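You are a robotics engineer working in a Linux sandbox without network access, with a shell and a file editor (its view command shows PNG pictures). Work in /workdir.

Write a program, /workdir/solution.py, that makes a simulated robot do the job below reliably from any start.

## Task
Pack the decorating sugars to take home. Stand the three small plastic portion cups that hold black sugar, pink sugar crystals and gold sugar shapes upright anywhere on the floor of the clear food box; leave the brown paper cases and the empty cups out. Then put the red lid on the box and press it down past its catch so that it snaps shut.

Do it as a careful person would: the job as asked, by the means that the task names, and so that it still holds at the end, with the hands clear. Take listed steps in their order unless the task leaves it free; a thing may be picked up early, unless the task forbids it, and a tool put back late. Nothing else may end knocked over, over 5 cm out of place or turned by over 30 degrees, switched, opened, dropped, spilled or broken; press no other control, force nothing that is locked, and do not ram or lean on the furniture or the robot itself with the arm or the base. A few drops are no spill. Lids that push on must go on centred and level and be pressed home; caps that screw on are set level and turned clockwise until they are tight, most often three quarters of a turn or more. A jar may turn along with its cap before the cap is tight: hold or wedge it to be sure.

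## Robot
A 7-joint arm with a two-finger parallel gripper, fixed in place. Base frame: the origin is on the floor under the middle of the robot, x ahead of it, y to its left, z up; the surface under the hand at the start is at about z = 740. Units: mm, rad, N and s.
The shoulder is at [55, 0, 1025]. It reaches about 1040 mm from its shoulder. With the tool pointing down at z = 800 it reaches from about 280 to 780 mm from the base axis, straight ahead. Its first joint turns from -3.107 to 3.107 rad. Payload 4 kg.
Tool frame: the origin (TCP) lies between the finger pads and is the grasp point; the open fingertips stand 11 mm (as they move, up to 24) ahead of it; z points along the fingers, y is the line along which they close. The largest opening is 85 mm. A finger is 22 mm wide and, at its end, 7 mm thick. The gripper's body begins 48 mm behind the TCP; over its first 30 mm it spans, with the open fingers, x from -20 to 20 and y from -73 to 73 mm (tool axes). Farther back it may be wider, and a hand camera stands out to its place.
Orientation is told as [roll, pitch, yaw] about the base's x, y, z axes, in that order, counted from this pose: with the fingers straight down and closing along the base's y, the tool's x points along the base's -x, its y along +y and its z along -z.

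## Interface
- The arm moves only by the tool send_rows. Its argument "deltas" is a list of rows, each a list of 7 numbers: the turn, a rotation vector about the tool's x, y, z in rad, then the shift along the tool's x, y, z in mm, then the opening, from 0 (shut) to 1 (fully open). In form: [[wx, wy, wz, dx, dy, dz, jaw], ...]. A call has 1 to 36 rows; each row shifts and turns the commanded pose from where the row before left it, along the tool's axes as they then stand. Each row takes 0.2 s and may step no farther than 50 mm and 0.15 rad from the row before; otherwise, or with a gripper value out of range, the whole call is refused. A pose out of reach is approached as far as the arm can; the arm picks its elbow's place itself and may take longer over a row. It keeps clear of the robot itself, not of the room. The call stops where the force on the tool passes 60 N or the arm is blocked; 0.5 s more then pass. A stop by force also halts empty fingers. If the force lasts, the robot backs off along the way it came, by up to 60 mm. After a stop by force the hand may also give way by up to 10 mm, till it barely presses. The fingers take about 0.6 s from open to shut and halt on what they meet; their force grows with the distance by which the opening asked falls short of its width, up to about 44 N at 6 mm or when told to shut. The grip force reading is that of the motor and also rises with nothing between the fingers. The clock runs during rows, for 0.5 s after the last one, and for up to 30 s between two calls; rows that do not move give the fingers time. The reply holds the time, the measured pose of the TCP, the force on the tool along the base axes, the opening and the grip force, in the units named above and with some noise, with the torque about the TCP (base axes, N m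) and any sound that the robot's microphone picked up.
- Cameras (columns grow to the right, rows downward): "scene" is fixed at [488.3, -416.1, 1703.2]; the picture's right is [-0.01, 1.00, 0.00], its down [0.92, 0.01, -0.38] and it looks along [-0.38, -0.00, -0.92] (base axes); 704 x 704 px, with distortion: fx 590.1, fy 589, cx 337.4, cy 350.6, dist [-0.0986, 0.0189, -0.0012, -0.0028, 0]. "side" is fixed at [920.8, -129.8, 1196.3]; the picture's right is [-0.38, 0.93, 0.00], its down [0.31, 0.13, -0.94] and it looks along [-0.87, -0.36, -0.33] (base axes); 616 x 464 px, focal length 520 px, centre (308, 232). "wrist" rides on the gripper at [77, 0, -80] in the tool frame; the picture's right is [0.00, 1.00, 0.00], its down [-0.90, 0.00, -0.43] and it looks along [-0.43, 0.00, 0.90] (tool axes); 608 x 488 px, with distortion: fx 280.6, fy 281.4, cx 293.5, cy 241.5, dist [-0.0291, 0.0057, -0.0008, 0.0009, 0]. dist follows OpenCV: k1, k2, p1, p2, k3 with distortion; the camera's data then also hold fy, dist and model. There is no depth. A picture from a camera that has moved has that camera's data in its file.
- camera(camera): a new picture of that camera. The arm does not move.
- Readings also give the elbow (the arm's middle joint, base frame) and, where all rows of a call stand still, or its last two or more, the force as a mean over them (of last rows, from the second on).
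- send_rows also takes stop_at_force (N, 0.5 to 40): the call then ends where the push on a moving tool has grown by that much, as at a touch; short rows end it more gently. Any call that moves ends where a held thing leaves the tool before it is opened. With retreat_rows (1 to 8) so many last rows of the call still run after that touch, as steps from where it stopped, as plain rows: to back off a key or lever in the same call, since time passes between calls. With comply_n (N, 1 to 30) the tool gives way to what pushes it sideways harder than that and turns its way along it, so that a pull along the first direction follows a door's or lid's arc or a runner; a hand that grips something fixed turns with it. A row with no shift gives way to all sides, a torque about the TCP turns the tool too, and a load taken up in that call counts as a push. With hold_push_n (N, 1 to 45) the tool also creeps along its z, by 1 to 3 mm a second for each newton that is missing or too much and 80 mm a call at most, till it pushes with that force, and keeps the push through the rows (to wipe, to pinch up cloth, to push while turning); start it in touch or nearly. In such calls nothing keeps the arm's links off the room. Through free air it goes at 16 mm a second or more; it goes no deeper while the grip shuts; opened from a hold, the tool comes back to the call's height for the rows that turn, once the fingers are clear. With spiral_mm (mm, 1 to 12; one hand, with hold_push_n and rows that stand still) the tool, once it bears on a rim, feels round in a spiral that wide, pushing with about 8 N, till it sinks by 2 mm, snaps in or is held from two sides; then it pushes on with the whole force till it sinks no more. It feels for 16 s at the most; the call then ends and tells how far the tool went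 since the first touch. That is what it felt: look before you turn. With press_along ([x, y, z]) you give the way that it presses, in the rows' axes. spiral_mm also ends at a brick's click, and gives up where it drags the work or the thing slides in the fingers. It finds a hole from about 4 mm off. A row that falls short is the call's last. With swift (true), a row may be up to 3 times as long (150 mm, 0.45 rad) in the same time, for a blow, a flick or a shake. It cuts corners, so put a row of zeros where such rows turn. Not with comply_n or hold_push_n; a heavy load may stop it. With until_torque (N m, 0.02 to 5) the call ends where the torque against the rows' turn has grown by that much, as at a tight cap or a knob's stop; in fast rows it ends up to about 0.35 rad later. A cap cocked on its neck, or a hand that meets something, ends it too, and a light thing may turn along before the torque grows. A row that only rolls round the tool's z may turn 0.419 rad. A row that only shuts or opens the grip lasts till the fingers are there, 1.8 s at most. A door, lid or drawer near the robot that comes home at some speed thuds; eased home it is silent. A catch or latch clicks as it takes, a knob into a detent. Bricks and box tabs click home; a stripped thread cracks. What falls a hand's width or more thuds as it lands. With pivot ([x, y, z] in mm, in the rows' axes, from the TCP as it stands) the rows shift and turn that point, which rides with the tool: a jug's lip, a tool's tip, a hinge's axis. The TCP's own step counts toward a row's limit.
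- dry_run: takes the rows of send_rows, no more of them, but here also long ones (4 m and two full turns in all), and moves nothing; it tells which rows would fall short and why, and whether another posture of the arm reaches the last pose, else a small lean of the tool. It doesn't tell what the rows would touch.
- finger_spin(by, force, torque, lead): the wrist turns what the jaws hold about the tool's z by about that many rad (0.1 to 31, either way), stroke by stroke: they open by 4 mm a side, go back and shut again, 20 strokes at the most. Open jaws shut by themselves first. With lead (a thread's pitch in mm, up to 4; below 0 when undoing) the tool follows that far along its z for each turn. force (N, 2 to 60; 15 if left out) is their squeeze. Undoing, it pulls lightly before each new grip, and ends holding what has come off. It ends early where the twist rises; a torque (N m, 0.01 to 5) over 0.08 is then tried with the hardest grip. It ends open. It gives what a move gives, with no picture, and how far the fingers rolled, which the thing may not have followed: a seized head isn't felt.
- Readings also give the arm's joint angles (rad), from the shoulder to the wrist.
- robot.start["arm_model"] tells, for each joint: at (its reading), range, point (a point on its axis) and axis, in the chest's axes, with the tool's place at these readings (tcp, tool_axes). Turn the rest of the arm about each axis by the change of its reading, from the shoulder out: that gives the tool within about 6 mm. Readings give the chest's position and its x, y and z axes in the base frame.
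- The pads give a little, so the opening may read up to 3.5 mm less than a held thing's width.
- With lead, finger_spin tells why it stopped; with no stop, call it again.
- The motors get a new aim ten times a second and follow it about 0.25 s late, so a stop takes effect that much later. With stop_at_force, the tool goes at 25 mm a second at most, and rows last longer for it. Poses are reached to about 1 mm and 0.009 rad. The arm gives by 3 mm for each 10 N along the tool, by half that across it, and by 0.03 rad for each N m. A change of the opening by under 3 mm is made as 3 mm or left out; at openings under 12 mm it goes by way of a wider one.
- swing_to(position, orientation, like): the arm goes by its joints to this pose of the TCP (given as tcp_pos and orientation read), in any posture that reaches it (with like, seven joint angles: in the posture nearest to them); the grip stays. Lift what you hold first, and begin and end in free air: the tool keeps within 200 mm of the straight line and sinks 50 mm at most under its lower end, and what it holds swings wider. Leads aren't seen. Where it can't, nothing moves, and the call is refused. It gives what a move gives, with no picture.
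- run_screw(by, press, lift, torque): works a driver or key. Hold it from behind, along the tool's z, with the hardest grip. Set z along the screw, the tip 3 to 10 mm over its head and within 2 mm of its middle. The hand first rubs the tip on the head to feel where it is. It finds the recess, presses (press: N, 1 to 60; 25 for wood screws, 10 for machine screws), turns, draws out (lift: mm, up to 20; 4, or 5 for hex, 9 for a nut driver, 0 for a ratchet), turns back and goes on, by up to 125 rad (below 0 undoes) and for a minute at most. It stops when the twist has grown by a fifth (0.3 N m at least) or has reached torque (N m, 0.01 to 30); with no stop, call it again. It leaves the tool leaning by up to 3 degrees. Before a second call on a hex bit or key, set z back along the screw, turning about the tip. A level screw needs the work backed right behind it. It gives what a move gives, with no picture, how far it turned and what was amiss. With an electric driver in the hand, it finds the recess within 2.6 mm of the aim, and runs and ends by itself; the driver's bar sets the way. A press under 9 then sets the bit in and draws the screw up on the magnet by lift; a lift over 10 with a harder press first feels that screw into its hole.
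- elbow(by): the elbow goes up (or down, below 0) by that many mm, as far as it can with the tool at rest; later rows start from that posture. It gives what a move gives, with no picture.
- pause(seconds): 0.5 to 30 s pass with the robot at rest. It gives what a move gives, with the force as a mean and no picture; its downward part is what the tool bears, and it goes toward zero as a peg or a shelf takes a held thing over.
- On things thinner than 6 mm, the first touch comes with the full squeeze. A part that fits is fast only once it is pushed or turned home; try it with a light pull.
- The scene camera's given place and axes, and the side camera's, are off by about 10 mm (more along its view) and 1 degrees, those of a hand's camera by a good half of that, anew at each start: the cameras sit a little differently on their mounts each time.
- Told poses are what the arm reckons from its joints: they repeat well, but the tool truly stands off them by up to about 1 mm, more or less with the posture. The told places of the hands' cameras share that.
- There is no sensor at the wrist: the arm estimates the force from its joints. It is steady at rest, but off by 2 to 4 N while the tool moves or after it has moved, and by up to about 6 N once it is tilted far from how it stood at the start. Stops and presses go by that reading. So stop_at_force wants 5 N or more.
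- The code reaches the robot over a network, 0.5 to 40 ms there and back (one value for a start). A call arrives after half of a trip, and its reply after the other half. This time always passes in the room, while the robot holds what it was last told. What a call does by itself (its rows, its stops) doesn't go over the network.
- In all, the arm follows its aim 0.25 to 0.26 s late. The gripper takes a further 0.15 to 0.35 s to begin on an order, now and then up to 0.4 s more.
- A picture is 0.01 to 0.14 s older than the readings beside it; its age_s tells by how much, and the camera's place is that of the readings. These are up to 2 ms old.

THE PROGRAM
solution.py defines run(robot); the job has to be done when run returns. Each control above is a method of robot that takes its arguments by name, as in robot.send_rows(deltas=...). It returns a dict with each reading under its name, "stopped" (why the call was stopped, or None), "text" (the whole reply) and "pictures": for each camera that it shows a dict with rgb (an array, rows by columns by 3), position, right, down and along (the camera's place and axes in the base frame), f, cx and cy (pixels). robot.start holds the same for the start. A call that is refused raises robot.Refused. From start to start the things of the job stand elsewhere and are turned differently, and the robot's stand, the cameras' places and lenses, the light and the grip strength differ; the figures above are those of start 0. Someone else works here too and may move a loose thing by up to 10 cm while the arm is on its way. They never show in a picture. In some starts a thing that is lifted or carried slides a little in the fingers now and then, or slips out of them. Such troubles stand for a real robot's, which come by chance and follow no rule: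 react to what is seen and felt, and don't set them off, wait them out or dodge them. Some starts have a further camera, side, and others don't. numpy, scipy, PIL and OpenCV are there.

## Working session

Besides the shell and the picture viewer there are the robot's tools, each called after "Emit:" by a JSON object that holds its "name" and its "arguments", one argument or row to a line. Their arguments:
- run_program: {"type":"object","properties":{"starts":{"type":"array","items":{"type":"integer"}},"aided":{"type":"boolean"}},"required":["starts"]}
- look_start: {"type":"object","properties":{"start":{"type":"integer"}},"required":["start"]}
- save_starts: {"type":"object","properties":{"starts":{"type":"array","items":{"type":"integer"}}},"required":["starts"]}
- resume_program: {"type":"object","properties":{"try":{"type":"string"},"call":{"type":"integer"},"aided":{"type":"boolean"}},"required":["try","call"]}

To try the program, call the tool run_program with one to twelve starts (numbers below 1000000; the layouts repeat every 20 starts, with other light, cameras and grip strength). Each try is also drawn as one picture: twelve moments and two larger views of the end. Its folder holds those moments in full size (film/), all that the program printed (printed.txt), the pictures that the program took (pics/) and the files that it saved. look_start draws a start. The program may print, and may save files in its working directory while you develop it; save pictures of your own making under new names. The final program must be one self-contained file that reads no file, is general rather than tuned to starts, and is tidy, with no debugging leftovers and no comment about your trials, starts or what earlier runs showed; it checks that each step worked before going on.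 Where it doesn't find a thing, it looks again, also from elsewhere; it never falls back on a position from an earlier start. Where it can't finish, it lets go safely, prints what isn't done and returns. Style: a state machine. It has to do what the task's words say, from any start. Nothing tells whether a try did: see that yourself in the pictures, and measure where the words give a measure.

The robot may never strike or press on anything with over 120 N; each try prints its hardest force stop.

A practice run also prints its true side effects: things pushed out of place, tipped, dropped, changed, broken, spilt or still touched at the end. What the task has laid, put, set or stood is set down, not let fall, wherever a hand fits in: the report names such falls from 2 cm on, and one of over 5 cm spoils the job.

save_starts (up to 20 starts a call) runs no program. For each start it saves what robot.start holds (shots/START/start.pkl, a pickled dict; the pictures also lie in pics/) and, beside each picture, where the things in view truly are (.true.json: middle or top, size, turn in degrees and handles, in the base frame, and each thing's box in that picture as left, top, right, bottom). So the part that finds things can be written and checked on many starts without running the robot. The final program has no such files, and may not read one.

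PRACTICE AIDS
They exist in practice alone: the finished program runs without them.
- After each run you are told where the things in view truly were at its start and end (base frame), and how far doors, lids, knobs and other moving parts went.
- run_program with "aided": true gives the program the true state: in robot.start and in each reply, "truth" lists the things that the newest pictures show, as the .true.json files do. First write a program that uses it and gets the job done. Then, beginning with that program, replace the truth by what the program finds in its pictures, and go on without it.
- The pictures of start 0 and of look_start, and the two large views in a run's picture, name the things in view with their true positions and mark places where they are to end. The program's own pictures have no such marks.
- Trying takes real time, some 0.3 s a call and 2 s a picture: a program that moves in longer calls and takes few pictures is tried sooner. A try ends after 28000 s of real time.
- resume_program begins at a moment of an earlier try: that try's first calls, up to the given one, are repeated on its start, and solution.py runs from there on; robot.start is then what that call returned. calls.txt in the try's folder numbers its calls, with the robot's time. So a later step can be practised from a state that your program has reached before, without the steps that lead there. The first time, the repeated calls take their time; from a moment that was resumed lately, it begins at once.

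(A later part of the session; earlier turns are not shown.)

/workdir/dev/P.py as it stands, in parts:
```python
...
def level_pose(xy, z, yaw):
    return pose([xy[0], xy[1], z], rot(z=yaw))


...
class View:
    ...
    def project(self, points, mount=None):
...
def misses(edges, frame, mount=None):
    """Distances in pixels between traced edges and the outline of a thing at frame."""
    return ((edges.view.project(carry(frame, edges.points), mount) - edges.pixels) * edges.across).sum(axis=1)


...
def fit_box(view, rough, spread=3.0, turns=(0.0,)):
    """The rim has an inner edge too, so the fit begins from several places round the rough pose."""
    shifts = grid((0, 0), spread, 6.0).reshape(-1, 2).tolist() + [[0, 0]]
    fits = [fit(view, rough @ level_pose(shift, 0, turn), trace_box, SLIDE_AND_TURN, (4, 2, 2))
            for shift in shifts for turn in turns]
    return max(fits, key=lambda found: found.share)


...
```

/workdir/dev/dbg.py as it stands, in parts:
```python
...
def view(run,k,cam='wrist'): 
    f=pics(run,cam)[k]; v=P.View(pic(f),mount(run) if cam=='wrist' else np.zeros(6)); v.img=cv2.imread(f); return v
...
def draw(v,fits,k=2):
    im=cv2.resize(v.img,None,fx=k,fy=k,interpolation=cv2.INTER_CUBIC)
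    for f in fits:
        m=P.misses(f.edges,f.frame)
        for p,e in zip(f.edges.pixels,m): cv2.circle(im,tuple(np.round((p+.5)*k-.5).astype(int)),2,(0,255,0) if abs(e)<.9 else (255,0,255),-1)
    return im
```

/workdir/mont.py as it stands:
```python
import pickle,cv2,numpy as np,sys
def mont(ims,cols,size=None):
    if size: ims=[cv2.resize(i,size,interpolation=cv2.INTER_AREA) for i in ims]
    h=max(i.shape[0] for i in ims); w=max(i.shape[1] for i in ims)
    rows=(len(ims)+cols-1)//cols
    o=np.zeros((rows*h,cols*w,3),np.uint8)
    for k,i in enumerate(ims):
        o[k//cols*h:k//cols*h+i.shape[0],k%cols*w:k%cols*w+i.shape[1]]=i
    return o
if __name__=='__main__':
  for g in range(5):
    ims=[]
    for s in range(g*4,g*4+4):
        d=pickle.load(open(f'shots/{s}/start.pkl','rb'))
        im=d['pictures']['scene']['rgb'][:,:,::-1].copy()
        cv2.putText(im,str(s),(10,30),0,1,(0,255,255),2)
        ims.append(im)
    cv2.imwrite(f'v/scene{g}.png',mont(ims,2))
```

Emit:
{"name": "run_program", "arguments": {
  "starts": [7,11,12,13,14,15]
}}

```text
start 7: the program ran to its end; ended at 226 s after 109 calls; force stops 0; side effects: spilled 3 ml or g; cup black was dropped, not set down; something was spilt; picture: runs/035_start7/film.png
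truly, at the start (base frame, mm): portion cup of black sugar middle [603.0, -155.0, 755.0], turned -104.0 degrees; box top [433.0, -93.0, 744.0], turned 174.0 degrees; portion cup of pink sugar crystals middle [775.0, -27.0, 755.0], turned 90.0 degrees; portion cup of gold sugar shapes middle [823.0, 49.0, 755.0], turned 93.0 degrees; take-home box middle [433.0, -93.0, 774.0], turned 174.0 degrees; lid middle [430.0, 190.0, 758.0], turned 90.0 degrees; teaspoon middle [430.0, 535.0, 747.0], turned -180.0 degrees; teaspoon middle [412.0, 571.0, 747.0], turned 178.0 degrees; wiping cloth middle [642.0, 188.0, 741.0], its own corners [[726.0, 98.0, 742.0], [731.0, 267.0, 742.0], [563.0, 274.0, 741.0], [558.0, 105.0, 741.0]], 100% lying open; teaspoon middle [434.0, 607.0, 747.0], turned 176.0 degrees
truly, at the end (base frame, mm): box top [473.0, -145.0, 744.0], turned 173.0 degrees; portion cup of pink sugar crystals middle [774.0, -28.0, 755.0], turned 90.0 degrees; portion cup of gold sugar shapes middle [823.0, 49.0, 755.0], turned 93.0 degrees; take-home box middle [473.0, -145.0, 774.0], turned 173.0 degrees; baking case of sugar pearls middle [712.0, 33.0, 755.0], turned 90.0 degrees; baking case of rainbow sprinkles middle [674.0, -47.0, 755.0], turned 90.0 degrees; yellow icing dollop middle [872.0, -6.0, 749.0]; pink icing dollop middle [910.0, 32.0, 749.0]; used wooden palette middle [908.0, -63.0, 742.0], turned 90.0 degrees; painted cake middle [918.0, -115.0, 760.0]; frog pattern card middle [705.0, -200.0, 740.0], its own corners [[775.0, -308.0, 740.0], [776.0, -92.0, 740.0], [636.0, -92.0, 740.0], [635.0, -308.0, 740.0]], 100% lying open; green icing dollop middle [953.0, 40.0, 747.0]; purple icing dollop middle [987.0, 19.0, 749.0]; orange icing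 dollop middle [1005.0, -12.0, 749.0]; baking case of mixed sprinkles middle [862.0, -251.0, 755.0], turned 90.0 degrees; flat paint brush middle [923.0, 154.0, 744.0], turned -168.0 degrees
          box [ 538.  -146.1  808. ] [83.9] 0.25
          box [693.3 459.9 808. ] [59.6] 0.23
          box [-553.4  409.4  808. ] [54.7] 0.39
          survey scene 1 [-0.1 -0.1 17.2 -1.1 -0.2 -1.2]
          box [432.2 -97.7 808. ] [173.7] 0.53
          box [ 625.3 -315.   808. ] [166.4] 0.24
          box [724.2  -8.2 808. ] [-161.2] 0.26
          survey side 1 [ 5.3  1.8 -2.6 -0.5  0.1 -0.6]
          box [ 526.5 -135.8  808. ] [175.9] 0.26
          box [680.4 440.8 808. ] [56.7] 0.23
          box [333.  281.3 808. ] [-2.9] 0.12
          box [ 530.4 -350.   808. ] [1.9] 0.3
          box [ 466.5 -145.8  808. ] [172.6] 0.3
          survey scene 1 [-0.1 -0.1 17.2 -1.1 -0.2 -1.2]
          box [436.3 -96.3 808. ] [174.] 0.53
          box [ 558.2 -295.5  808. ] [166.4] 0.2
          box [704.3  -4.2 808. ] [-164.1] 0.26
          survey side 1 [ 5.3  1.8 -2.6 -0.5  0.1 -0.6]
          box [ 538.4 -144.1  808. ] [83.3] 0.26
          box [714.1 461.6 808. ] [-106.6] 0.25
          box [329.8 254.  808. ] [-11.9] 0.11
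          survey scene 1 [-0.1 -0.1 17.2 -1.1 -0.2 -1.2]
          box [432.1 -97.8 808. ] [173.8] 0.53
          box [ 624.9 -320.9  808. ] [169.7] 0.22
          box [706.4  -0.5 808. ] [-168.4] 0.28
          survey side 1 [ 5.3  1.8 -2.6 -0.5  0.1 -0.6]
          box [ 538.  -146.1  808. ] [83.6] 0.26
          box [695.5 428.7 808. ] [141.3] 0.26
          box [-423.9  285.1  808. ] [147.2] 0.64
          packed
 108.0 s  find_cups
          grasp black 10.0 0.0
 129.9 s  pick_cup
          again [ 0.4 -0.   0. ]
          grip 41.5 41.6 0.85
          in hand 0.53
 142.1 s  carry_cup
 162.4 s  stand_cup
          still [ 3.8 -3.5] [-0.2] 0.17
          still [2.5 2.4] [-1.] 0.15
          still [-2.9 -3. ] [0.7] 0.16
 169.8 s  find_box
          survey scene 1 [-0.1 -0.1 17.2 -1.1 -0.2 -1.2]
          survey side 1 [ 5.3  1.8 -2.6 -0.5  0.1 -0.6]
          box [-575.4  382.4  808. ] [146.4] 0.54
          survey scene 1 [-0.1 -0.1 17.2 -1.1 -0.2 -1.2]
          survey side 1 [ 5.3  1.8 -2.6 -0.5  0.1 -0.6]
          box [-577.2  383.3  808. ] [145.9] 0.62
          packed
 189.8 s  find_cups
          grasp pink 9.6 0.05
 203.7 s  pick_cup
          again [ 0.7 -0.8  0. ]
          grip 41.5 41.6 0.68
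          in hand 0.38
 215.8 s  carry_cup
Gave up, because the cup of pink sugar has no place in the box that the hand reaches. Not done: the cup of pink sugar is not packed; the cup of gold sugar is not packed; the lid is not shut

start 11: the program ran to its end; ended at 195 s after 163 calls; force stops 0; side effects: none; picture: runs/035_start11/film.png
truly, at the start (base frame, mm): portion cup of black sugar middle [797.0, -67.0, 755.0], turned 90.0 degrees; box top [538.0, -4.0, 744.0], turned -21.0 degrees; portion cup of pink sugar crystals middle [825.0, -27.0, 755.0], turned 90.0 degrees; portion cup of gold sugar shapes middle [823.0, 164.0, 755.0], turned 180.0 degrees; take-home box middle [538.0, -4.0, 774.0], turned -21.0 degrees; table sponge middle [637.0, -315.0, 756.0]
truly, at the end (base frame, mm): portion cup of black sugar middle [533.0, 23.0, 759.0], turned 135.0 degrees; box top [532.0, -3.0, 744.0], turned -21.0 degrees; portion cup of pink sugar crystals middle [514.0, -24.0, 759.0], turned 161.0 degrees; portion cup of gold sugar shapes middle [569.0, -17.0, 759.0], turned 146.0 degrees; take-home box middle [532.0, -3.0, 774.0], turned -21.0 degrees; lid middle [532.0, -3.0, 806.0], turned 159.0 degrees; baking case of rainbow sprinkles middle [724.0, -47.0, 755.0], turned 90.0 degrees; baking case of sugar pearls middle [762.0, 33.0, 755.0], turned 90.0 degrees; table sponge middle [637.0, -315.0, 756.0]; frog pattern card middle [755.0, -200.0, 740.0], its own corners [[825.0, -308.0, 740.0], [826.0, -92.0, 740.0], [686.0, -92.0, 740.0], [685.0, -308.0, 740.0]], 100% lying open; wiping cloth middle [692.0, 188.0, 741.0], its own corners [[776.0, 98.0, 742.0], [781.0, 267.0, 742.0], [613.0, 274.0, 741.0], [608.0, 105.0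, 741.0]], 100% lying open
   0.0 s  calibrate
          mount [2.41, 4.6, -3.03, -1.09, -0.99, 1.04] [480.6 189.8 767. ] [90.] 0.96 False
  18.0 s  find_box
          box [538.5  -4.2 808. ] [159.1] 0.97
          packed
  26.8 s  find_cups
          grasp black 4.1 0.15
  33.9 s  pick_cup
          again [ 0.3 -0.1  0. ]
          grip 41.5 41.6 0.95
          in hand 0.63
  46.4 s  carry_cup
  50.2 s  stand_cup
          still [0.1 0.4] [0.] 0.82
          still [-0.1 -0.1] [0.] 0.73
          still [-0.3  0.3] [0.1] 0.44
  60.7 s  find_box
          box [538.1  -4.1 808. ] [159.1] 0.97
          packed black [-9. 24.]
  63.6 s  find_cups
          grasp pink 8.0 0.25
  66.5 s  pick_cup
          again [-0.2 -0.2  0. ]
          grip 41.5 41.6 0.62
          grip 40.6 41.2 1.75
          in hand 0.47
  84.8 s  carry_cup
  89.2 s  stand_cup
          still [ 0.4 -0. ] [-0.1] 0.79
          still [ 0.  -0.3] [0.1] 0.61
          still [0.4 0.4] [-0.1] 0.48
  99.8 s  find_box
          box [538.3  -4.2 808. ] [159.1] 0.96
          packed black [-9. 24.] pink [ -9. -27.]
 102.7 s  find_cups
          grasp gold 7.6 0.3
 109.9 s  pick_cup
          again [-0.2 -0.4  0. ]
          grip 41.5 42.0 0.02
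          grip 41.0 41.6 1.15
          in hand 0.46
 126.6 s  carry_cup
 130.6 s  stand_cup
          still [0.  0.1] [0.1] 0.57
          still [-0.1 -0.5] [-0.1] 0.54
          still [ 0.2 -0.1] [-0.] 0.36
 140.8 s  find_box
          box [538.4  -4.3 808. ] [159.1] 0.96
          packed black [-9. 24.] pink [ -9. -27.] gold [39. -0.]
 142.5 s  pinch_lid
          lid [480.3 189.7 767. ] [90.  0.]
          again [0.6 0.2 0. ] 0.92
          again [-0.4 -0.2  0. ] 0.6
          pinched 12.0 [0.2 0.7 0. ] [ 0.  0. -0.] 0.48 787.3
          held [-0.1 -0.5 -0. ] [ 0.4  0.  -0. ] 0.47
 158.8 s  carry_lid
          held [-0.4 -1.   0.1] [ 0.6 -0.  -0.1] 0.5
          still [0.5 0.5] [-0.1] 0.62
 163.0 s  seat_lid
          near end True 0.1 [-0.8, -0.4, 0.3]
 174.2 s  press_lid
          lid [532.1  -3.  816.4] [-21.2   0.2]
          touch 0.2
          pressed True 23.3 -1.6
 193.4 s  check_lid
          lid [532.6  -3.  814.8] [-21.2   0.2]
Done: the three cups are in the box and its lid has snapped shut.

start 12: the program ran to its end; ended at 198 s after 165 calls; force stops 0; side effects: none; picture: runs/035_start12/film.png
truly, at the start (base frame, mm): portion cup of black sugar middle [148.0, -644.0, 755.0], turned -149.0 degrees; box top [112.0, -484.0, 744.0], turned 140.0 degrees; portion cup of pink sugar crystals middle [387.0, -709.0, 755.0], turned 45.0 degrees; portion cup of gold sugar shapes middle [344.0, -540.0, 755.0], turned 122.0 degrees; take-home box middle [112.0, -484.0, 774.0], turned 140.0 degrees; lid middle [297.0, -311.0, 758.0], turned 45.0 degrees; table sponge middle [51.0, -779.0, 756.0]; baking case of rainbow sprinkles middle [301.0, -651.0, 755.0], turned 45.0 degrees
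truly, at the end (base frame, mm): portion cup of black sugar middle [190.0, -477.0, 759.0], turned 179.0 degrees; box top [183.0, -502.0, 744.0], turned 141.0 degrees; portion cup of pink sugar crystals middle [158.0, -517.0, 759.0], turned -19.0 degrees; portion cup of gold sugar shapes middle [212.0, -527.0, 759.0], turned 90.0 degrees; take-home box middle [183.0, -502.0, 774.0], turned 141.0 degrees; lid middle [183.0, -502.0, 806.0], turned -40.0 degrees; baking case of rainbow sprinkles middle [301.0, -651.0, 755.0], turned 45.0 degrees; baking case of sugar pearls middle [385.0, -622.0, 755.0], turned 45.0 degrees; wiping cloth middle [445.0, -463.0, 741.0], its own corners [[441.0, -586.0, 742.0], [564.0, -470.0, 742.0], [450.0, -346.0, 741.0], [327.0, -461.0, 741.0]], 100% lying open; frog pattern card middle [216.0, -782.0, 740.0], its own corners [[188.0, -907.0, 740.0], [341.0, -755.0, 740.0], [243.0, -656.0, 740.0], [90.0, -808.0, 740.0]], 100% lying open; table sponge middle [51.0, -779.0, 756.0]; yellow icing dollop middle [471.0, -763.0, 749.0]
   0.0 s  calibrate
          mount [-2.64, 4.0, -2.02, -0.7, 1.61, -0.96] [ 295.5 -310.6  767. ] [45.2] 0.98 False
  17.9 s  find_box
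          box [ 110.9 -482.5  808. ] [140.3] 1.0
          packed
  27.1 s  find_cups
          grasp black 10.0 0.0
  33.6 s  pick_cup
          again [ 0.1 -0.2  0. ]
          grip 41.5 41.7 0.8
          in hand 0.51
  45.7 s  carry_cup
  48.7 s  stand_cup
          still [-4.1 -3.4] [-0.5] 0.09
  49.6 s  find_box
          box [ 188.1 -505.4  808. ] [140.6] 0.88
  52.0 s  carry_cup
  55.0 s  stand_cup
          still [0.6 0.1] [-0.] 0.79
          still [-0.2  0.1] [-0.] 0.73
          still [0. 0.] [0.] 0.67
  65.5 s  find_box
          box [ 188.5 -504.7  808. ] [140.5] 1.0
          packed black [-11.  23.]
  67.9 s  find_cups
          grasp pink 8.0 0.25
  74.8 s  pick_cup
          again [ 0. -0.  0.]
          grip 41.5 41.7 0.7
          in hand 0.43
  89.1 s  carry_cup
  93.3 s  stand_cup
          still [-0.1 -0.2] [-0.] 0.68
          still [ 0.3 -0.2] [-0.] 0.7
          still [-0.2 -0.1] [0.1] 0.47
 103.9 s  find_box
          box [ 188.5 -504.5  808. ] [140.5] 1.0
          packed black [-11.  23.] pink [-10. -27.]
 106.4 s  find_cups
          grasp gold 9.7 0.0
 112.9 s  pick_cup
          again [1. 0. 0.]
          grip 41.5 41.2 0.05
          grip 40.2 40.9 0.78
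          in hand 0.36
 129.7 s  carry_cup
 132.4 s  stand_cup
          still [ 0.8 -0.3] [0.] 0.75
          still [ 0. -0.] [0.] 0.69
          still [ 0.1 -0.1] [-0.1] 0.37
 142.9 s  find_box
          box [ 188.4 -504.7  808. ] [140.5] 1.0
          packed black [-11.  23.] pink [-10. -27.] gold [38. -1.]
 145.1 s  pinch_lid
          lid [ 295.2 -310.3  767. ] [45.2  0. ]
          again [ 0.9 -0.5  0. ] 0.92
          again [-0.1  0.2  0. ] 0.53
          pinched 12.0 [-0.  -0.3  0. ] [0.  0.  0.3] 0.43 786.5
          held [0.1 0.2 0.1] [ 0.3 -0.   0.1] 0.43
 160.6 s  carry_lid
          held [-0.2 -0.2  0.1] [ 0.2 -0.1 -0. ] 0.43
          still [ 0.2 -0.7] [0.] 0.5
 165.4 s  seat_lid
          near end True 0.2 [0.3, -0.8, 0.1]
 176.9 s  press_lid
          lid [ 181.6 -501.2  816. ] [-39.4   0.4]
          touch -0.6
          pressed True 19.8 -2.3
 196.7 s  check_lid
          lid [ 181.8 -501.6  814.7] [-39.4   0.4]
Done: the three cups are in the box and its lid has snapped shut.

start 13: the program ran to its end; ended at 208 s after 171 calls; force stops 0; side effects: none; picture: runs/035_start13/film.png
truly, at the start (base frame, mm): portion cup of black sugar middle [697.0, -67.0, 755.0], turned 90.0 degrees; box top [403.0, -54.0, 744.0], turned 149.0 degrees; portion cup of pink sugar crystals middle [725.0, -28.0, 755.0], turned 90.0 degrees; portion cup of gold sugar shapes middle [707.0, 163.0, 755.0], turned 103.0 degrees; take-home box middle [403.0, -54.0, 774.0], turned 149.0 degrees; lid middle [380.0, 190.0, 758.0], turned 90.0 degrees; teaspoon middle [380.0, 535.0, 747.0], turned -180.0 degrees; teaspoon middle [362.0, 571.0, 747.0], turned 178.0 degrees; teaspoon middle [384.0, 607.0, 747.0], turned 176.0 degrees; wiping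 cloth middle [592.0, 187.0, 741.0], its own corners [[676.0, 98.0, 742.0], [681.0, 267.0, 742.0], [513.0, 274.0, 741.0], [508.0, 105.0, 741.0]], 100% lying open
truly, at the end (base frame, mm): portion cup of black sugar middle [374.0, -68.0, 759.0], turned 140.0 degrees; box top [397.0, -49.0, 744.0], turned 149.0 degrees; portion cup of pink sugar crystals middle [401.0, -23.0, 759.0], turned 86.0 degrees; portion cup of gold sugar shapes middle [431.0, -68.0, 759.0], turned 56.0 degrees; take-home box middle [397.0, -49.0, 774.0], turned 149.0 degrees; lid middle [397.0, -49.0, 806.0], turned 149.0 degrees; baking case of rainbow sprinkles middle [624.0, -47.0, 755.0], turned 90.0 degrees; table sponge middle [537.0, -315.0, 756.0]; frog pattern card middle [655.0, -200.0, 740.0], its own corners [[725.0, -308.0, 740.0], [726.0, -92.0, 740.0], [586.0, -92.0, 740.0], [585.0, -308.0, 740.0]], 100% lying open; baking case of sugar pearls middle [662.0, 33.0, 755.0], turned 90.0 degrees; wiping cloth middle [592.0, 187.0, 741.0], its own corners [[676.0, 98.0, 742.0], [681.0, 267.0, 742.0], [513.0, 274.0, 741.0], [508.0, 105.0, 741.0]], 100% lying open
   0.0 s  calibrate
          mount [2.22, -2.2, -4.55, -0.2, 1.0, 0.9] [380.4 190.1 767. ] [89.8] 1.0 False
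  18.5 s  find_box
          box [403.1 -53.5 808. ] [148.6] 1.0
          packed
  27.4 s  find_cups
          grasp pink 9.7 0.0
  34.7 s  pick_cup
          again [0.3 1.3 0. ]
          grip 41.5 41.6 0.6
          grip 40.6 41.3 1.42
          in hand 0.32
  53.6 s  carry_cup
  57.8 s  stand_cup
          still [-0.7  0.4] [0.1] 0.83
          still [-0.1  0.1] [-0.1] 0.61
          still [-0.3  0.3] [-0.] 0.54
  68.4 s  find_box
          box [403.  -53.4 808. ] [148.6] 1.0
          packed pink [-10.  24.]
  71.0 s  find_cups
          grasp black 9.9 0.0
  73.9 s  pick_cup
          again [1.5 0.5 0. ]
          grip 41.5 41.9 0.05
          grip 40.9 41.3 0.52
          grip 40.3 40.6 1.12
          in hand 0.56
  95.7 s  carry_cup
  99.8 s  stand_cup
          still [-0.5  0.4] [0.1] 0.85
          still [-0.4 -0.2] [-0.] 0.58
          still [-0.1  0.1] [-0.] 0.55
 110.5 s  find_box
          box [403.2 -53.5 808. ] [148.6] 1.0
          packed black [-10. -27.] pink [-10.  24.]
 113.4 s  find_cups
          grasp gold 10.0 0.0
 121.1 s  pick_cup
          again [ 1. -1.  0.]
          grip 41.5 41.6 0.32
          grip 40.6 41.3 1.25
          in hand 0.28
 137.3 s  carry_cup
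 142.2 s  stand_cup
          still [0.7 0. ] [-0.] 0.73
          still [-0.3  0.2] [0.1] 0.61
          still [0.2 0.3] [0.2] 0.34
 152.7 s  find_box
          box [403.1 -53.6 808. ] [148.6] 1.0
          packed black [-10. -27.] pink [-10.  24.] gold [38.  1.]
 154.6 s  pinch_lid
          lid [379.4 190.1 767. ] [89.8  0. ]
          again [ 0.2 -0.2  0. ] 0.9
          again [-0.1 -0.3  0. ] 0.64
          pinched 12.2 [-0.1  0.2  0. ] [0.  0.  0.2] 0.45 786.6
          held [-0.3  0.1  0.5] [ 0.1 -0.4  0. ] 0.56
 170.7 s  carry_lid
          held [-0.2 -0.6  0.3] [ 0.5 -0.2  0.1] 0.56
          still [-0.5  0.8] [0.1] 0.49
 175.1 s  seat_lid
          near end True 0.4 [0.1, -0.9, 0.8]
 186.8 s  press_lid
          lid [396.  -48.2 815.6] [-31.4   0.1]
          touch -0.4
          pressed True 30.2 -2.2
 206.5 s  check_lid
          lid [396.3 -48.4 814.3] [-31.3   0.1]
Done: the three cups are in the box and its lid has snapped shut.

start 14: the program ran to its end; ended at 243 s after 189 calls; force stops 0; side effects: none; picture: runs/035_start14/film.png
truly, at the start (base frame, mm): portion cup of black sugar middle [647.0, -67.0, 755.0], turned 90.0 degrees; box top [278.0, -167.0, 744.0], turned -90.0 degrees; portion cup of pink sugar crystals middle [675.0, -27.0, 755.0], turned 90.0 degrees; portion cup of gold sugar shapes middle [684.0, 17.0, 755.0], turned 90.0 degrees; take-home box middle [278.0, -167.0, 774.0], turned -90.0 degrees; table sponge middle [487.0, -315.0, 756.0]
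truly, at the end (base frame, mm): portion cup of black sugar middle [280.0, -202.0, 759.0], turned -10.0 degrees; box top [277.0, -163.0, 744.0], turned -91.0 degrees; portion cup of pink sugar crystals middle [304.0, -153.0, 759.0], turned -3.0 degrees; portion cup of gold sugar shapes middle [254.0, -158.0, 759.0], turned 73.0 degrees; take-home box middle [277.0, -163.0, 774.0], turned -91.0 degrees; lid middle [277.0, -163.0, 806.0], turned 89.0 degrees; table sponge middle [487.0, -315.0, 756.0]; baking case of rainbow sprinkles middle [574.0, -47.0, 755.0], turned 90.0 degrees; frog pattern card middle [605.0, -200.0, 740.0], its own corners [[675.0, -308.0, 740.0], [676.0, -92.0, 740.0], [536.0, -92.0, 740.0], [535.0, -308.0, 740.0]], 100% lying open
.9
          in hand 0.33
  83.3 s  carry_cup
  89.6 s  stand_cup
          still [ 0.1 -0. ] [0.] 0.77
          still [-0.3  0. ] [0.] 0.74
          still [ 0.1 -0.1] [-0.1] 0.51
 100.1 s  find_box
          box [ 279.2 -167.7  808. ] [89.4] 0.98
          packed pink [-9. 26.] gold [ -2. -25.]
 101.9 s  find_cups
          grasp black 9.9 0.0
 105.8 s  pick_cup
          again [0.2 0.  0. ]
          grip 41.5 41.7 0.68
          in hand 0.58
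 117.2 s  carry_cup
 122.7 s  stand_cup
          still [ 0.4 -0.6] [-0.] 0.78
          still [-0.   0.1] [0.1] 0.58
          still [0.1 0.3] [-0.1] 0.4
 133.3 s  find_box
          box [ 279.1 -168.1  808. ] [89.4] 0.98
          packed black [41.  2.] pink [-9. 26.] gold [ -2. -25.]
 136.3 s  pinch_lid
          lid [330.3 189.9 767. ] [89.8  0. ]
          again [ 0.5 -0.2  0. ] 0.95
          again [ 0.2 -0.1  0. ] 0.67
          pinched 12.0 [0.7 0.6 0. ] [ 0.  0. -0.] 0.55 787.2
          held [-0.1 -0.2 -3.6] [ 0.1  2.6 -0.2] 0.59
 153.8 s  carry_lid
          stopped: stopped in row 12: the held thing left the tool; the commanded pose is now the measured one
 156.7 s  recover
 159.5 s  pinch_lid
          lid [411.4 -37.4 767. ] [-85.1   0. ]
          again [0.3 0.1 0. ] 0.95
          again [-0.1 -0.1  0. ] 0.66
          pinched 12.0 [0.7 0.3 0. ] [ 0.  0. -0.] 0.54 787.3
          stopped: stopped in row 6: the held thing left the tool; the commanded pose is now the measured one
 174.8 s  recover
 177.6 s  pinch_lid
          lid [420.9 -12.7 767. ] [-84.4   0. ]
          again [-0. -0.  0.] 0.95
          again [ 0.3 -0.5  0. ] 0.67
          pinched 12.0 [0.6 0.6 0. ] [0. 0. 0.] 0.51 787.3
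          stopped: stopped in row 5: the held thing left the tool; the commanded pose is now the measured one
 191.9 s  recover
 194.9 s  pinch_lid
          lid [421.  -14.7 767. ] [-84.3   0. ]
          again [ 0. -0.  0.] 0.94
          again [ 0.1 -0.2  0. ] 0.61
          pinched 12.0 [0.8 0.4 0. ] [0. 0. 0.] 0.49 787.2
          held [-0.2 -0.   0.1] [ 0.  -0.1 -0. ] 0.56
 209.6 s  carry_lid
          held [-0.1  0.  -3.2] [ 0.2  2.4 -0.1] 0.59
          still [ 3.  -1.8] [-0.6] 0.55
 213.5 s  seat_lid
          near end True -0.0 [1.3, -1.2, -0.8]
 224.8 s  press_lid
          lid [ 276.8 -163.9  816.5] [-91.1   0.2]
          touch 0.0
          pressed True 18.1 -1.6
 240.7 s  check_lid
          lid [ 277.7 -163.4  815.2] [-91.    0.2]
Done: the three cups are in the box and its lid has snapped shut.

start 15: the program ran to its end; ended at 204 s after 162 calls; force stops 0; side effects: none; picture: runs/035_start15/film.png
truly, at the start (base frame, mm): portion cup of black sugar middle [317.0, 697.0, 755.0], turned 180.0 degrees; box top [391.0, 392.0, 744.0], turned -15.0 degrees; portion cup of pink sugar crystals middle [278.0, 725.0, 755.0], turned 180.0 degrees; portion cup of gold sugar shapes middle [195.0, 783.0, 755.0], turned -92.0 degrees; take-home box middle [391.0, 392.0, 774.0], turned -15.0 degrees; lid middle [60.0, 380.0, 758.0], turned 180.0 degrees; wiping cloth middle [63.0, 592.0, 741.0], its own corners [[152.0, 676.0, 742.0], [-16.0, 681.0, 742.0], [-24.0, 513.0, 741.0], [145.0, 508.0, 741.0]], 100% lying open; pan of teal food paint middle [-100.0, 734.0, 747.0], turned 168.0 degrees; teaspoon middle [-285.0, 380.0, 747.0], turned -90.0 degrees; baking case of sugar pearls middle [218.0, 662.0, 755.0], turned 180.0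 degrees; teaspoon middle [-321.0, 362.0, 747.0], turned -92.0 degrees; pan of pink food paint middle [-182.0, 760.0, 747.0], turned -172.0 degrees; baking case of rainbow sprinkles middle [297.0, 623.0, 755.0], turned 180.0 degrees; pan of yellow food paint middle [-247.0, 728.0, 747.0], turned -155.0 degrees; teaspoon middle [-357.0, 384.0, 747.0], turned -94.0 degrees
truly, at the end (base frame, mm): portion cup of black sugar middle [384.0, 423.0, 759.0], turned 141.0 degrees; box top [388.0, 394.0, 744.0], turned -14.0 degrees; portion cup of pink sugar crystals middle [372.0, 370.0, 759.0], turned -177.0 degrees; portion cup of gold sugar shapes middle [424.0, 383.0, 759.0], turned -138.0 degrees; take-home box middle [388.0, 394.0, 774.0], turned -14.0 degrees; lid middle [388.0, 394.0, 806.0], turned 166.0 degrees; table sponge middle [565.0, 537.0, 756.0]; baking case of rainbow sprinkles middle [297.0, 623.0, 755.0], turned 180.0 degrees; frog pattern card middle [450.0, 655.0, 740.0], its own corners [[559.0, 725.0, 740.0], [343.0, 725.0, 740.0], [342.0, 585.0, 740.0], [558.0, 585.0, 740.0]], 100% lying open; baking case of sugar pearls middle [218.0, 662.0, 755.0], turned 180.0 degrees; wiping cloth middle [63.0, 592.0, 741.0], its own corners [[152.0, 676.0, 742.0], [-16.0, 681.0, 742.0], [-24.0, 513.0, 741.0], [145.0, 508.0, 741.0]], 100% lying open
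   0.0 s  calibrate
          mount [2.97, 4.02, -1.2, -1.13, -0.36, 0.15] [ 60.5 378.9 767. ] [-180.] 0.99 False
  19.8 s  find_box
          box [390.9 390.5 808. ] [165.4] 1.0
          packed
  29.2 s  find_cups
          grasp black 2.7 0.2
  36.5 s  pick_cup
          again [-0.2  0.5  0. ]
          grip 41.5 41.6 0.38
          grip 40.6 41.1 1.2
          in hand 0.68
  53.3 s  carry_cup
  57.4 s  stand_cup
          still [0.1 0.5] [-0.1] 0.79
          still [-0.1  0.2] [-0.] 0.53
          still [-0.6 -0. ] [0.] 0.47
  68.1 s  find_box
          box [390.9 390.3 808. ] [165.4] 1.0
          packed black [-10.  28.]
  70.0 s  find_cups
          grasp pink 8.4 0.2
  73.4 s  pick_cup
          again [0.1 0.  0. ]
          grip 41.5 41.6 0.48
          grip 40.6 40.7 0.7
          in hand 0.42
  90.5 s  carry_cup
  95.5 s  stand_cup
          still [-0.2  0.3] [0.] 0.78
          still [-0.3 -0.2] [0.] 0.53
          still [0.  0.1] [-0.] 0.49
 106.2 s  find_box
          box [390.8 390.3 808. ] [165.4] 1.0
          packed black [-10.  28.] pink [-10. -27.]
 108.1 s  find_cups
          grasp gold 5.5 0.5
 112.0 s  pick_cup
          again [-0.4 -0.2  0. ]
          grip 41.5 41.6 0.35
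          grip 40.6 41.1 0.75
          in hand 0.49
 128.6 s  carry_cup
 134.5 s  stand_cup
          still [-0.5  0.1] [0.] 0.44
          still [-0.1  0. ] [0.] 0.41
          still [-0.2  0.4] [0.1] 0.34
 145.3 s  find_box
          box [391.  390.2 808. ] [165.4] 1.0
          packed black [-10.  28.] pink [-10. -26.] gold [38. -2.]
 148.3 s  pinch_lid
          lid [ 60.5 378.9 767. ] [-180.    0.]
          again [0.1 0.8 0. ] 0.94
          again [-0.  -0.1  0. ] 0.56
          pinched 12.1 [0.1 0.3 0. ] [0.  0.  0.2] 0.51 787.0
          held [-0.1  0.3  0.2] [ 0.2 -0.2  0. ] 0.49
 164.3 s  carry_lid
          held [-0.2  0.5  0.2] [ 0.1 -0.2  0. ] 0.5
          still [0.6 1.1] [0.] 0.49
 169.8 s  seat_lid
          near end True -0.1 [-0.9, -1.3, 1.9]
 181.1 s  press_lid
          lid [387.3 393.  815.8] [-14.4   0.2]
          touch -0.2
          pressed True 24.7 -2.1
 201.9 s  check_lid
          lid [387.4 392.5 814.8] [-14.3   0.2]
Done: the three cups are in the box and its lid has snapped shut.
```

```bash
cd /workdir && head -24 runs/035_start7/printed.txt; ls runs/035_start7/pics | grep png | tr '\n' ' '; cat > a.py <<'E'
import cv2,numpy as np,glob
from mont import mont
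fs=sorted(glob.glob('runs/035_start7/pics/*_wrist.png'))[4:8]+sorted(glob.glob('runs/035_start7/pics/*_scene.png'))[2:4]+['runs/028_start7/pics/021_wrist.png']+sorted(glob.glob('runs/035_start7/pics/*_side.png'))[1:2]
ims=[cv2.imread(f) for f in fs]
for im,f in zip(ims,fs): cv2.putText(im,f[5:],(5,20),0,0.6,(0,0,255),2)
cv2.imwrite('v/a.png',mont(ims,4))
E
python a.py
```

```text
   0.0 s  calibrate
          mount [2.69, -0.13, 0.25, -0.76, 0.09, -0.19] [429.9 189.9 767. ] [90.4] 1.0 False
  18.2 s  find_box
          box [433.4 -93.  808. ] [173.8] 0.58
          box [433.4 -93.7 808. ] [174.] 0.54
          survey scene 1 [-0.1 -0.1 17.2 -1.1 -0.2 -1.2]
          box [430.9 -97.6 808. ] [175.4] 0.53
          box [ 626.4 -311.6  808. ] [162.1] 0.23
          box [ 64.7 -56.7 808. ] [80.2] 0.29
          survey side 1 [ 5.3  1.8 -2.6 -0.5  0.1 -0.6]
          box [ 538.  -146.1  808. ] [83.9] 0.25
          box [693.3 459.9 808. ] [59.6] 0.23
          box [-553.4  409.4  808. ] [54.7] 0.39
          survey scene 1 [-0.1 -0.1 17.2 -1.1 -0.2 -1.2]
          box [432.2 -97.7 808. ] [173.7] 0.53
          box [ 625.3 -315.   808. ] [166.4] 0.24
          box [724.2  -8.2 808. ] [-161.2] 0.26
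          survey side 1 [ 5.3  1.8 -2.6 -0.5  0.1 -0.6]
          box [ 526.5 -135.8  808. ] [175.9] 0.26
          box [680.4 440.8 808. ] [56.7] 0.23
          box [333.  281.3 808. ] [-2.9] 0.12
          box [ 530.4 -350.   808. ] [1.9] 0.3
          box [ 466.5 -145.8  808. ] [172.6] 0.3
          survey scene 1 [-0.1 -0.1 17.2 -1.1 -0.2 -1.2]
000_scene.png 000_side.png 000_wrist.png 001_scene.png 005_wrist.png 007_wrist.png 009_wrist.png 012_wrist.png 014_wrist.png 015_scene.png 019_wrist.png 021_wrist.png 025_wrist.png 028_wrist.png 032_scene.png 033_side.png 037_scene.png 038_side.png 042_wrist.png 046_scene.png 047_side.png 051_scene.png 052_side.png 054_scene.png 056_wrist.png 059_wrist.png 061_wrist.png 072_wrist.png 079_wrist.png 081_wrist.png 083_wrist.png 091_wrist.png 094_scene.png 095_side.png 097_scene.png 098_side.png 100_wrist.png 102_wrist.png 103_scene.png 108_wrist.png 110_wrist.png 112_wrist.png 123_wrist.png 
```

View /workdir/v/a.png

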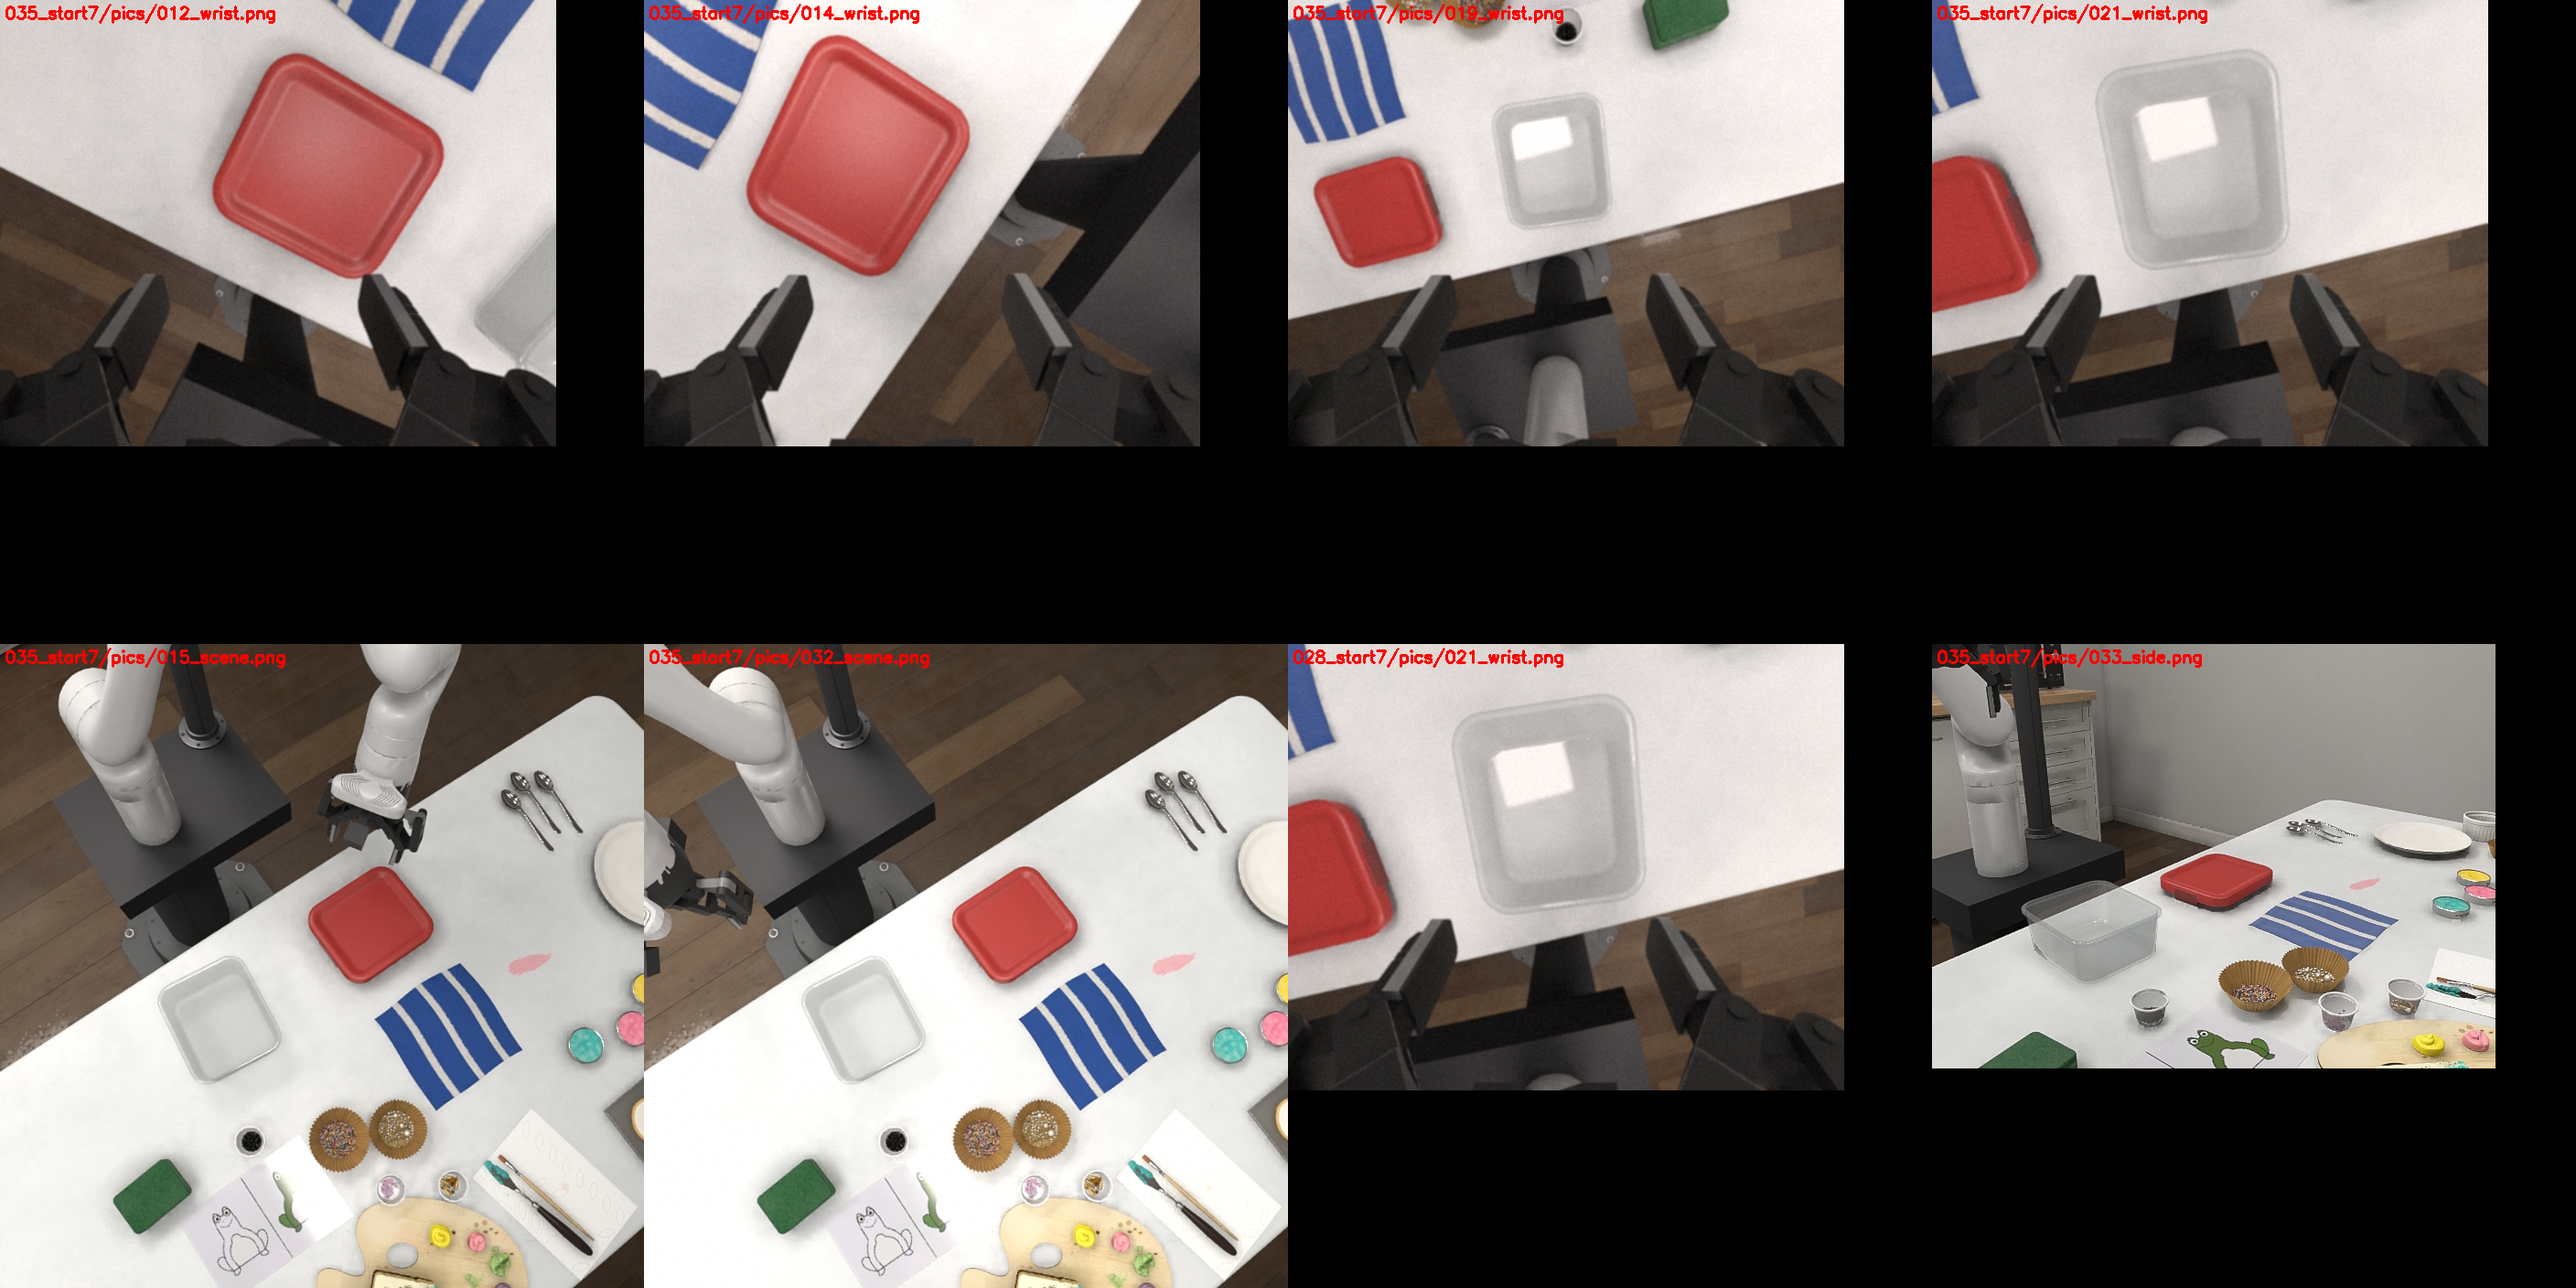

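```bash
cd /workdir && cat > a.py <<'E'
import sys; sys.path.insert(0,'dev')
from dbg import *
ims=[]
for run,k,cam in (('035_start7',7,'wrist'),('035_start7',3,'scene')):
    v=view(run,k,cam)
    if cam=='scene': v.mount=np.array([-0.1,-0.1,17.2,-1.1,-0.2,-1.2])*P.UNITS
    f=P.fit_box(v,P.level_pose([433,-93],808,np.radians(174)))
    print(f.share,f.frame[:2,3],len(f.edges.points),f.edges.tried,v.washed_out)
    print(np.round(P.misses(f.edges,f.frame),1)[::3])
    c=v.project(f.frame[:3,3]).astype(int); h=140 if cam=='wrist' else 93; k=3 if cam=='wrist' else 4.5
    v.img=np.clip((v.img.astype(float)-150)*2.4,0,255).astype(np.uint8)
    im=draw(v,[f],k); ims.append(im[int((c[1]-h)*k):int((c[1]+h)*k),int((c[0]-h)*k):int((c[0]+h)*k)])
cv2.imwrite('v/a.png',mont(ims,2))
E
python a.py
```

```text
0.5894736842105263 [433.43 -92.99] 188 190 False
[-1.2 -0.9 -0.8 -1.8 -1.2 -1.3 -1.1 -1.  -1.4 -1.7 -0.8 -1.4 -1.  -1.4 -1.  -1.2 -1.5 -0.9 -1.  -1.1 -1.  -1.1 -1.2 -1.2 -1.4 -1.2 -0.9 -1.3 -1.2 -0.6 -0.8
 -0.1  0.1 -0.   0.1 -0.5 -0.2  0.  -0.6 -0.1 -0.3  0.2  0.1  0.1  0.2 -0.5 -0.3 -0.2 -0.3 -0.2 -0.4 -0.  -0.3 -0.  -0.3 -0.1 -0.4 -0.4 -0.2 -0.7 -0.5 -0.7
 -1.1]
0.5210526315789473 [432.46 -98.04] 152 190 True
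[ 0.1  0.1  0.1  0.   0.   0.1 -0.  -0.1 -0.  -0.1 -0.1 -0.5 -1.1 -1.4  1.8  1.6  1.7  1.8  1.6  1.6  1.7  1.6  1.6  1.6  1.7  1.5  1.5  1.3  0.8 -0.1  0.6
  1.6 -1.  -0.   0.2  0.1 -0.1  0.2  0.1 -0.1  0.1 -0.   0.1  0.1  0.1 -0.   0.3  0.3  0.6  0.7  0.2]
```

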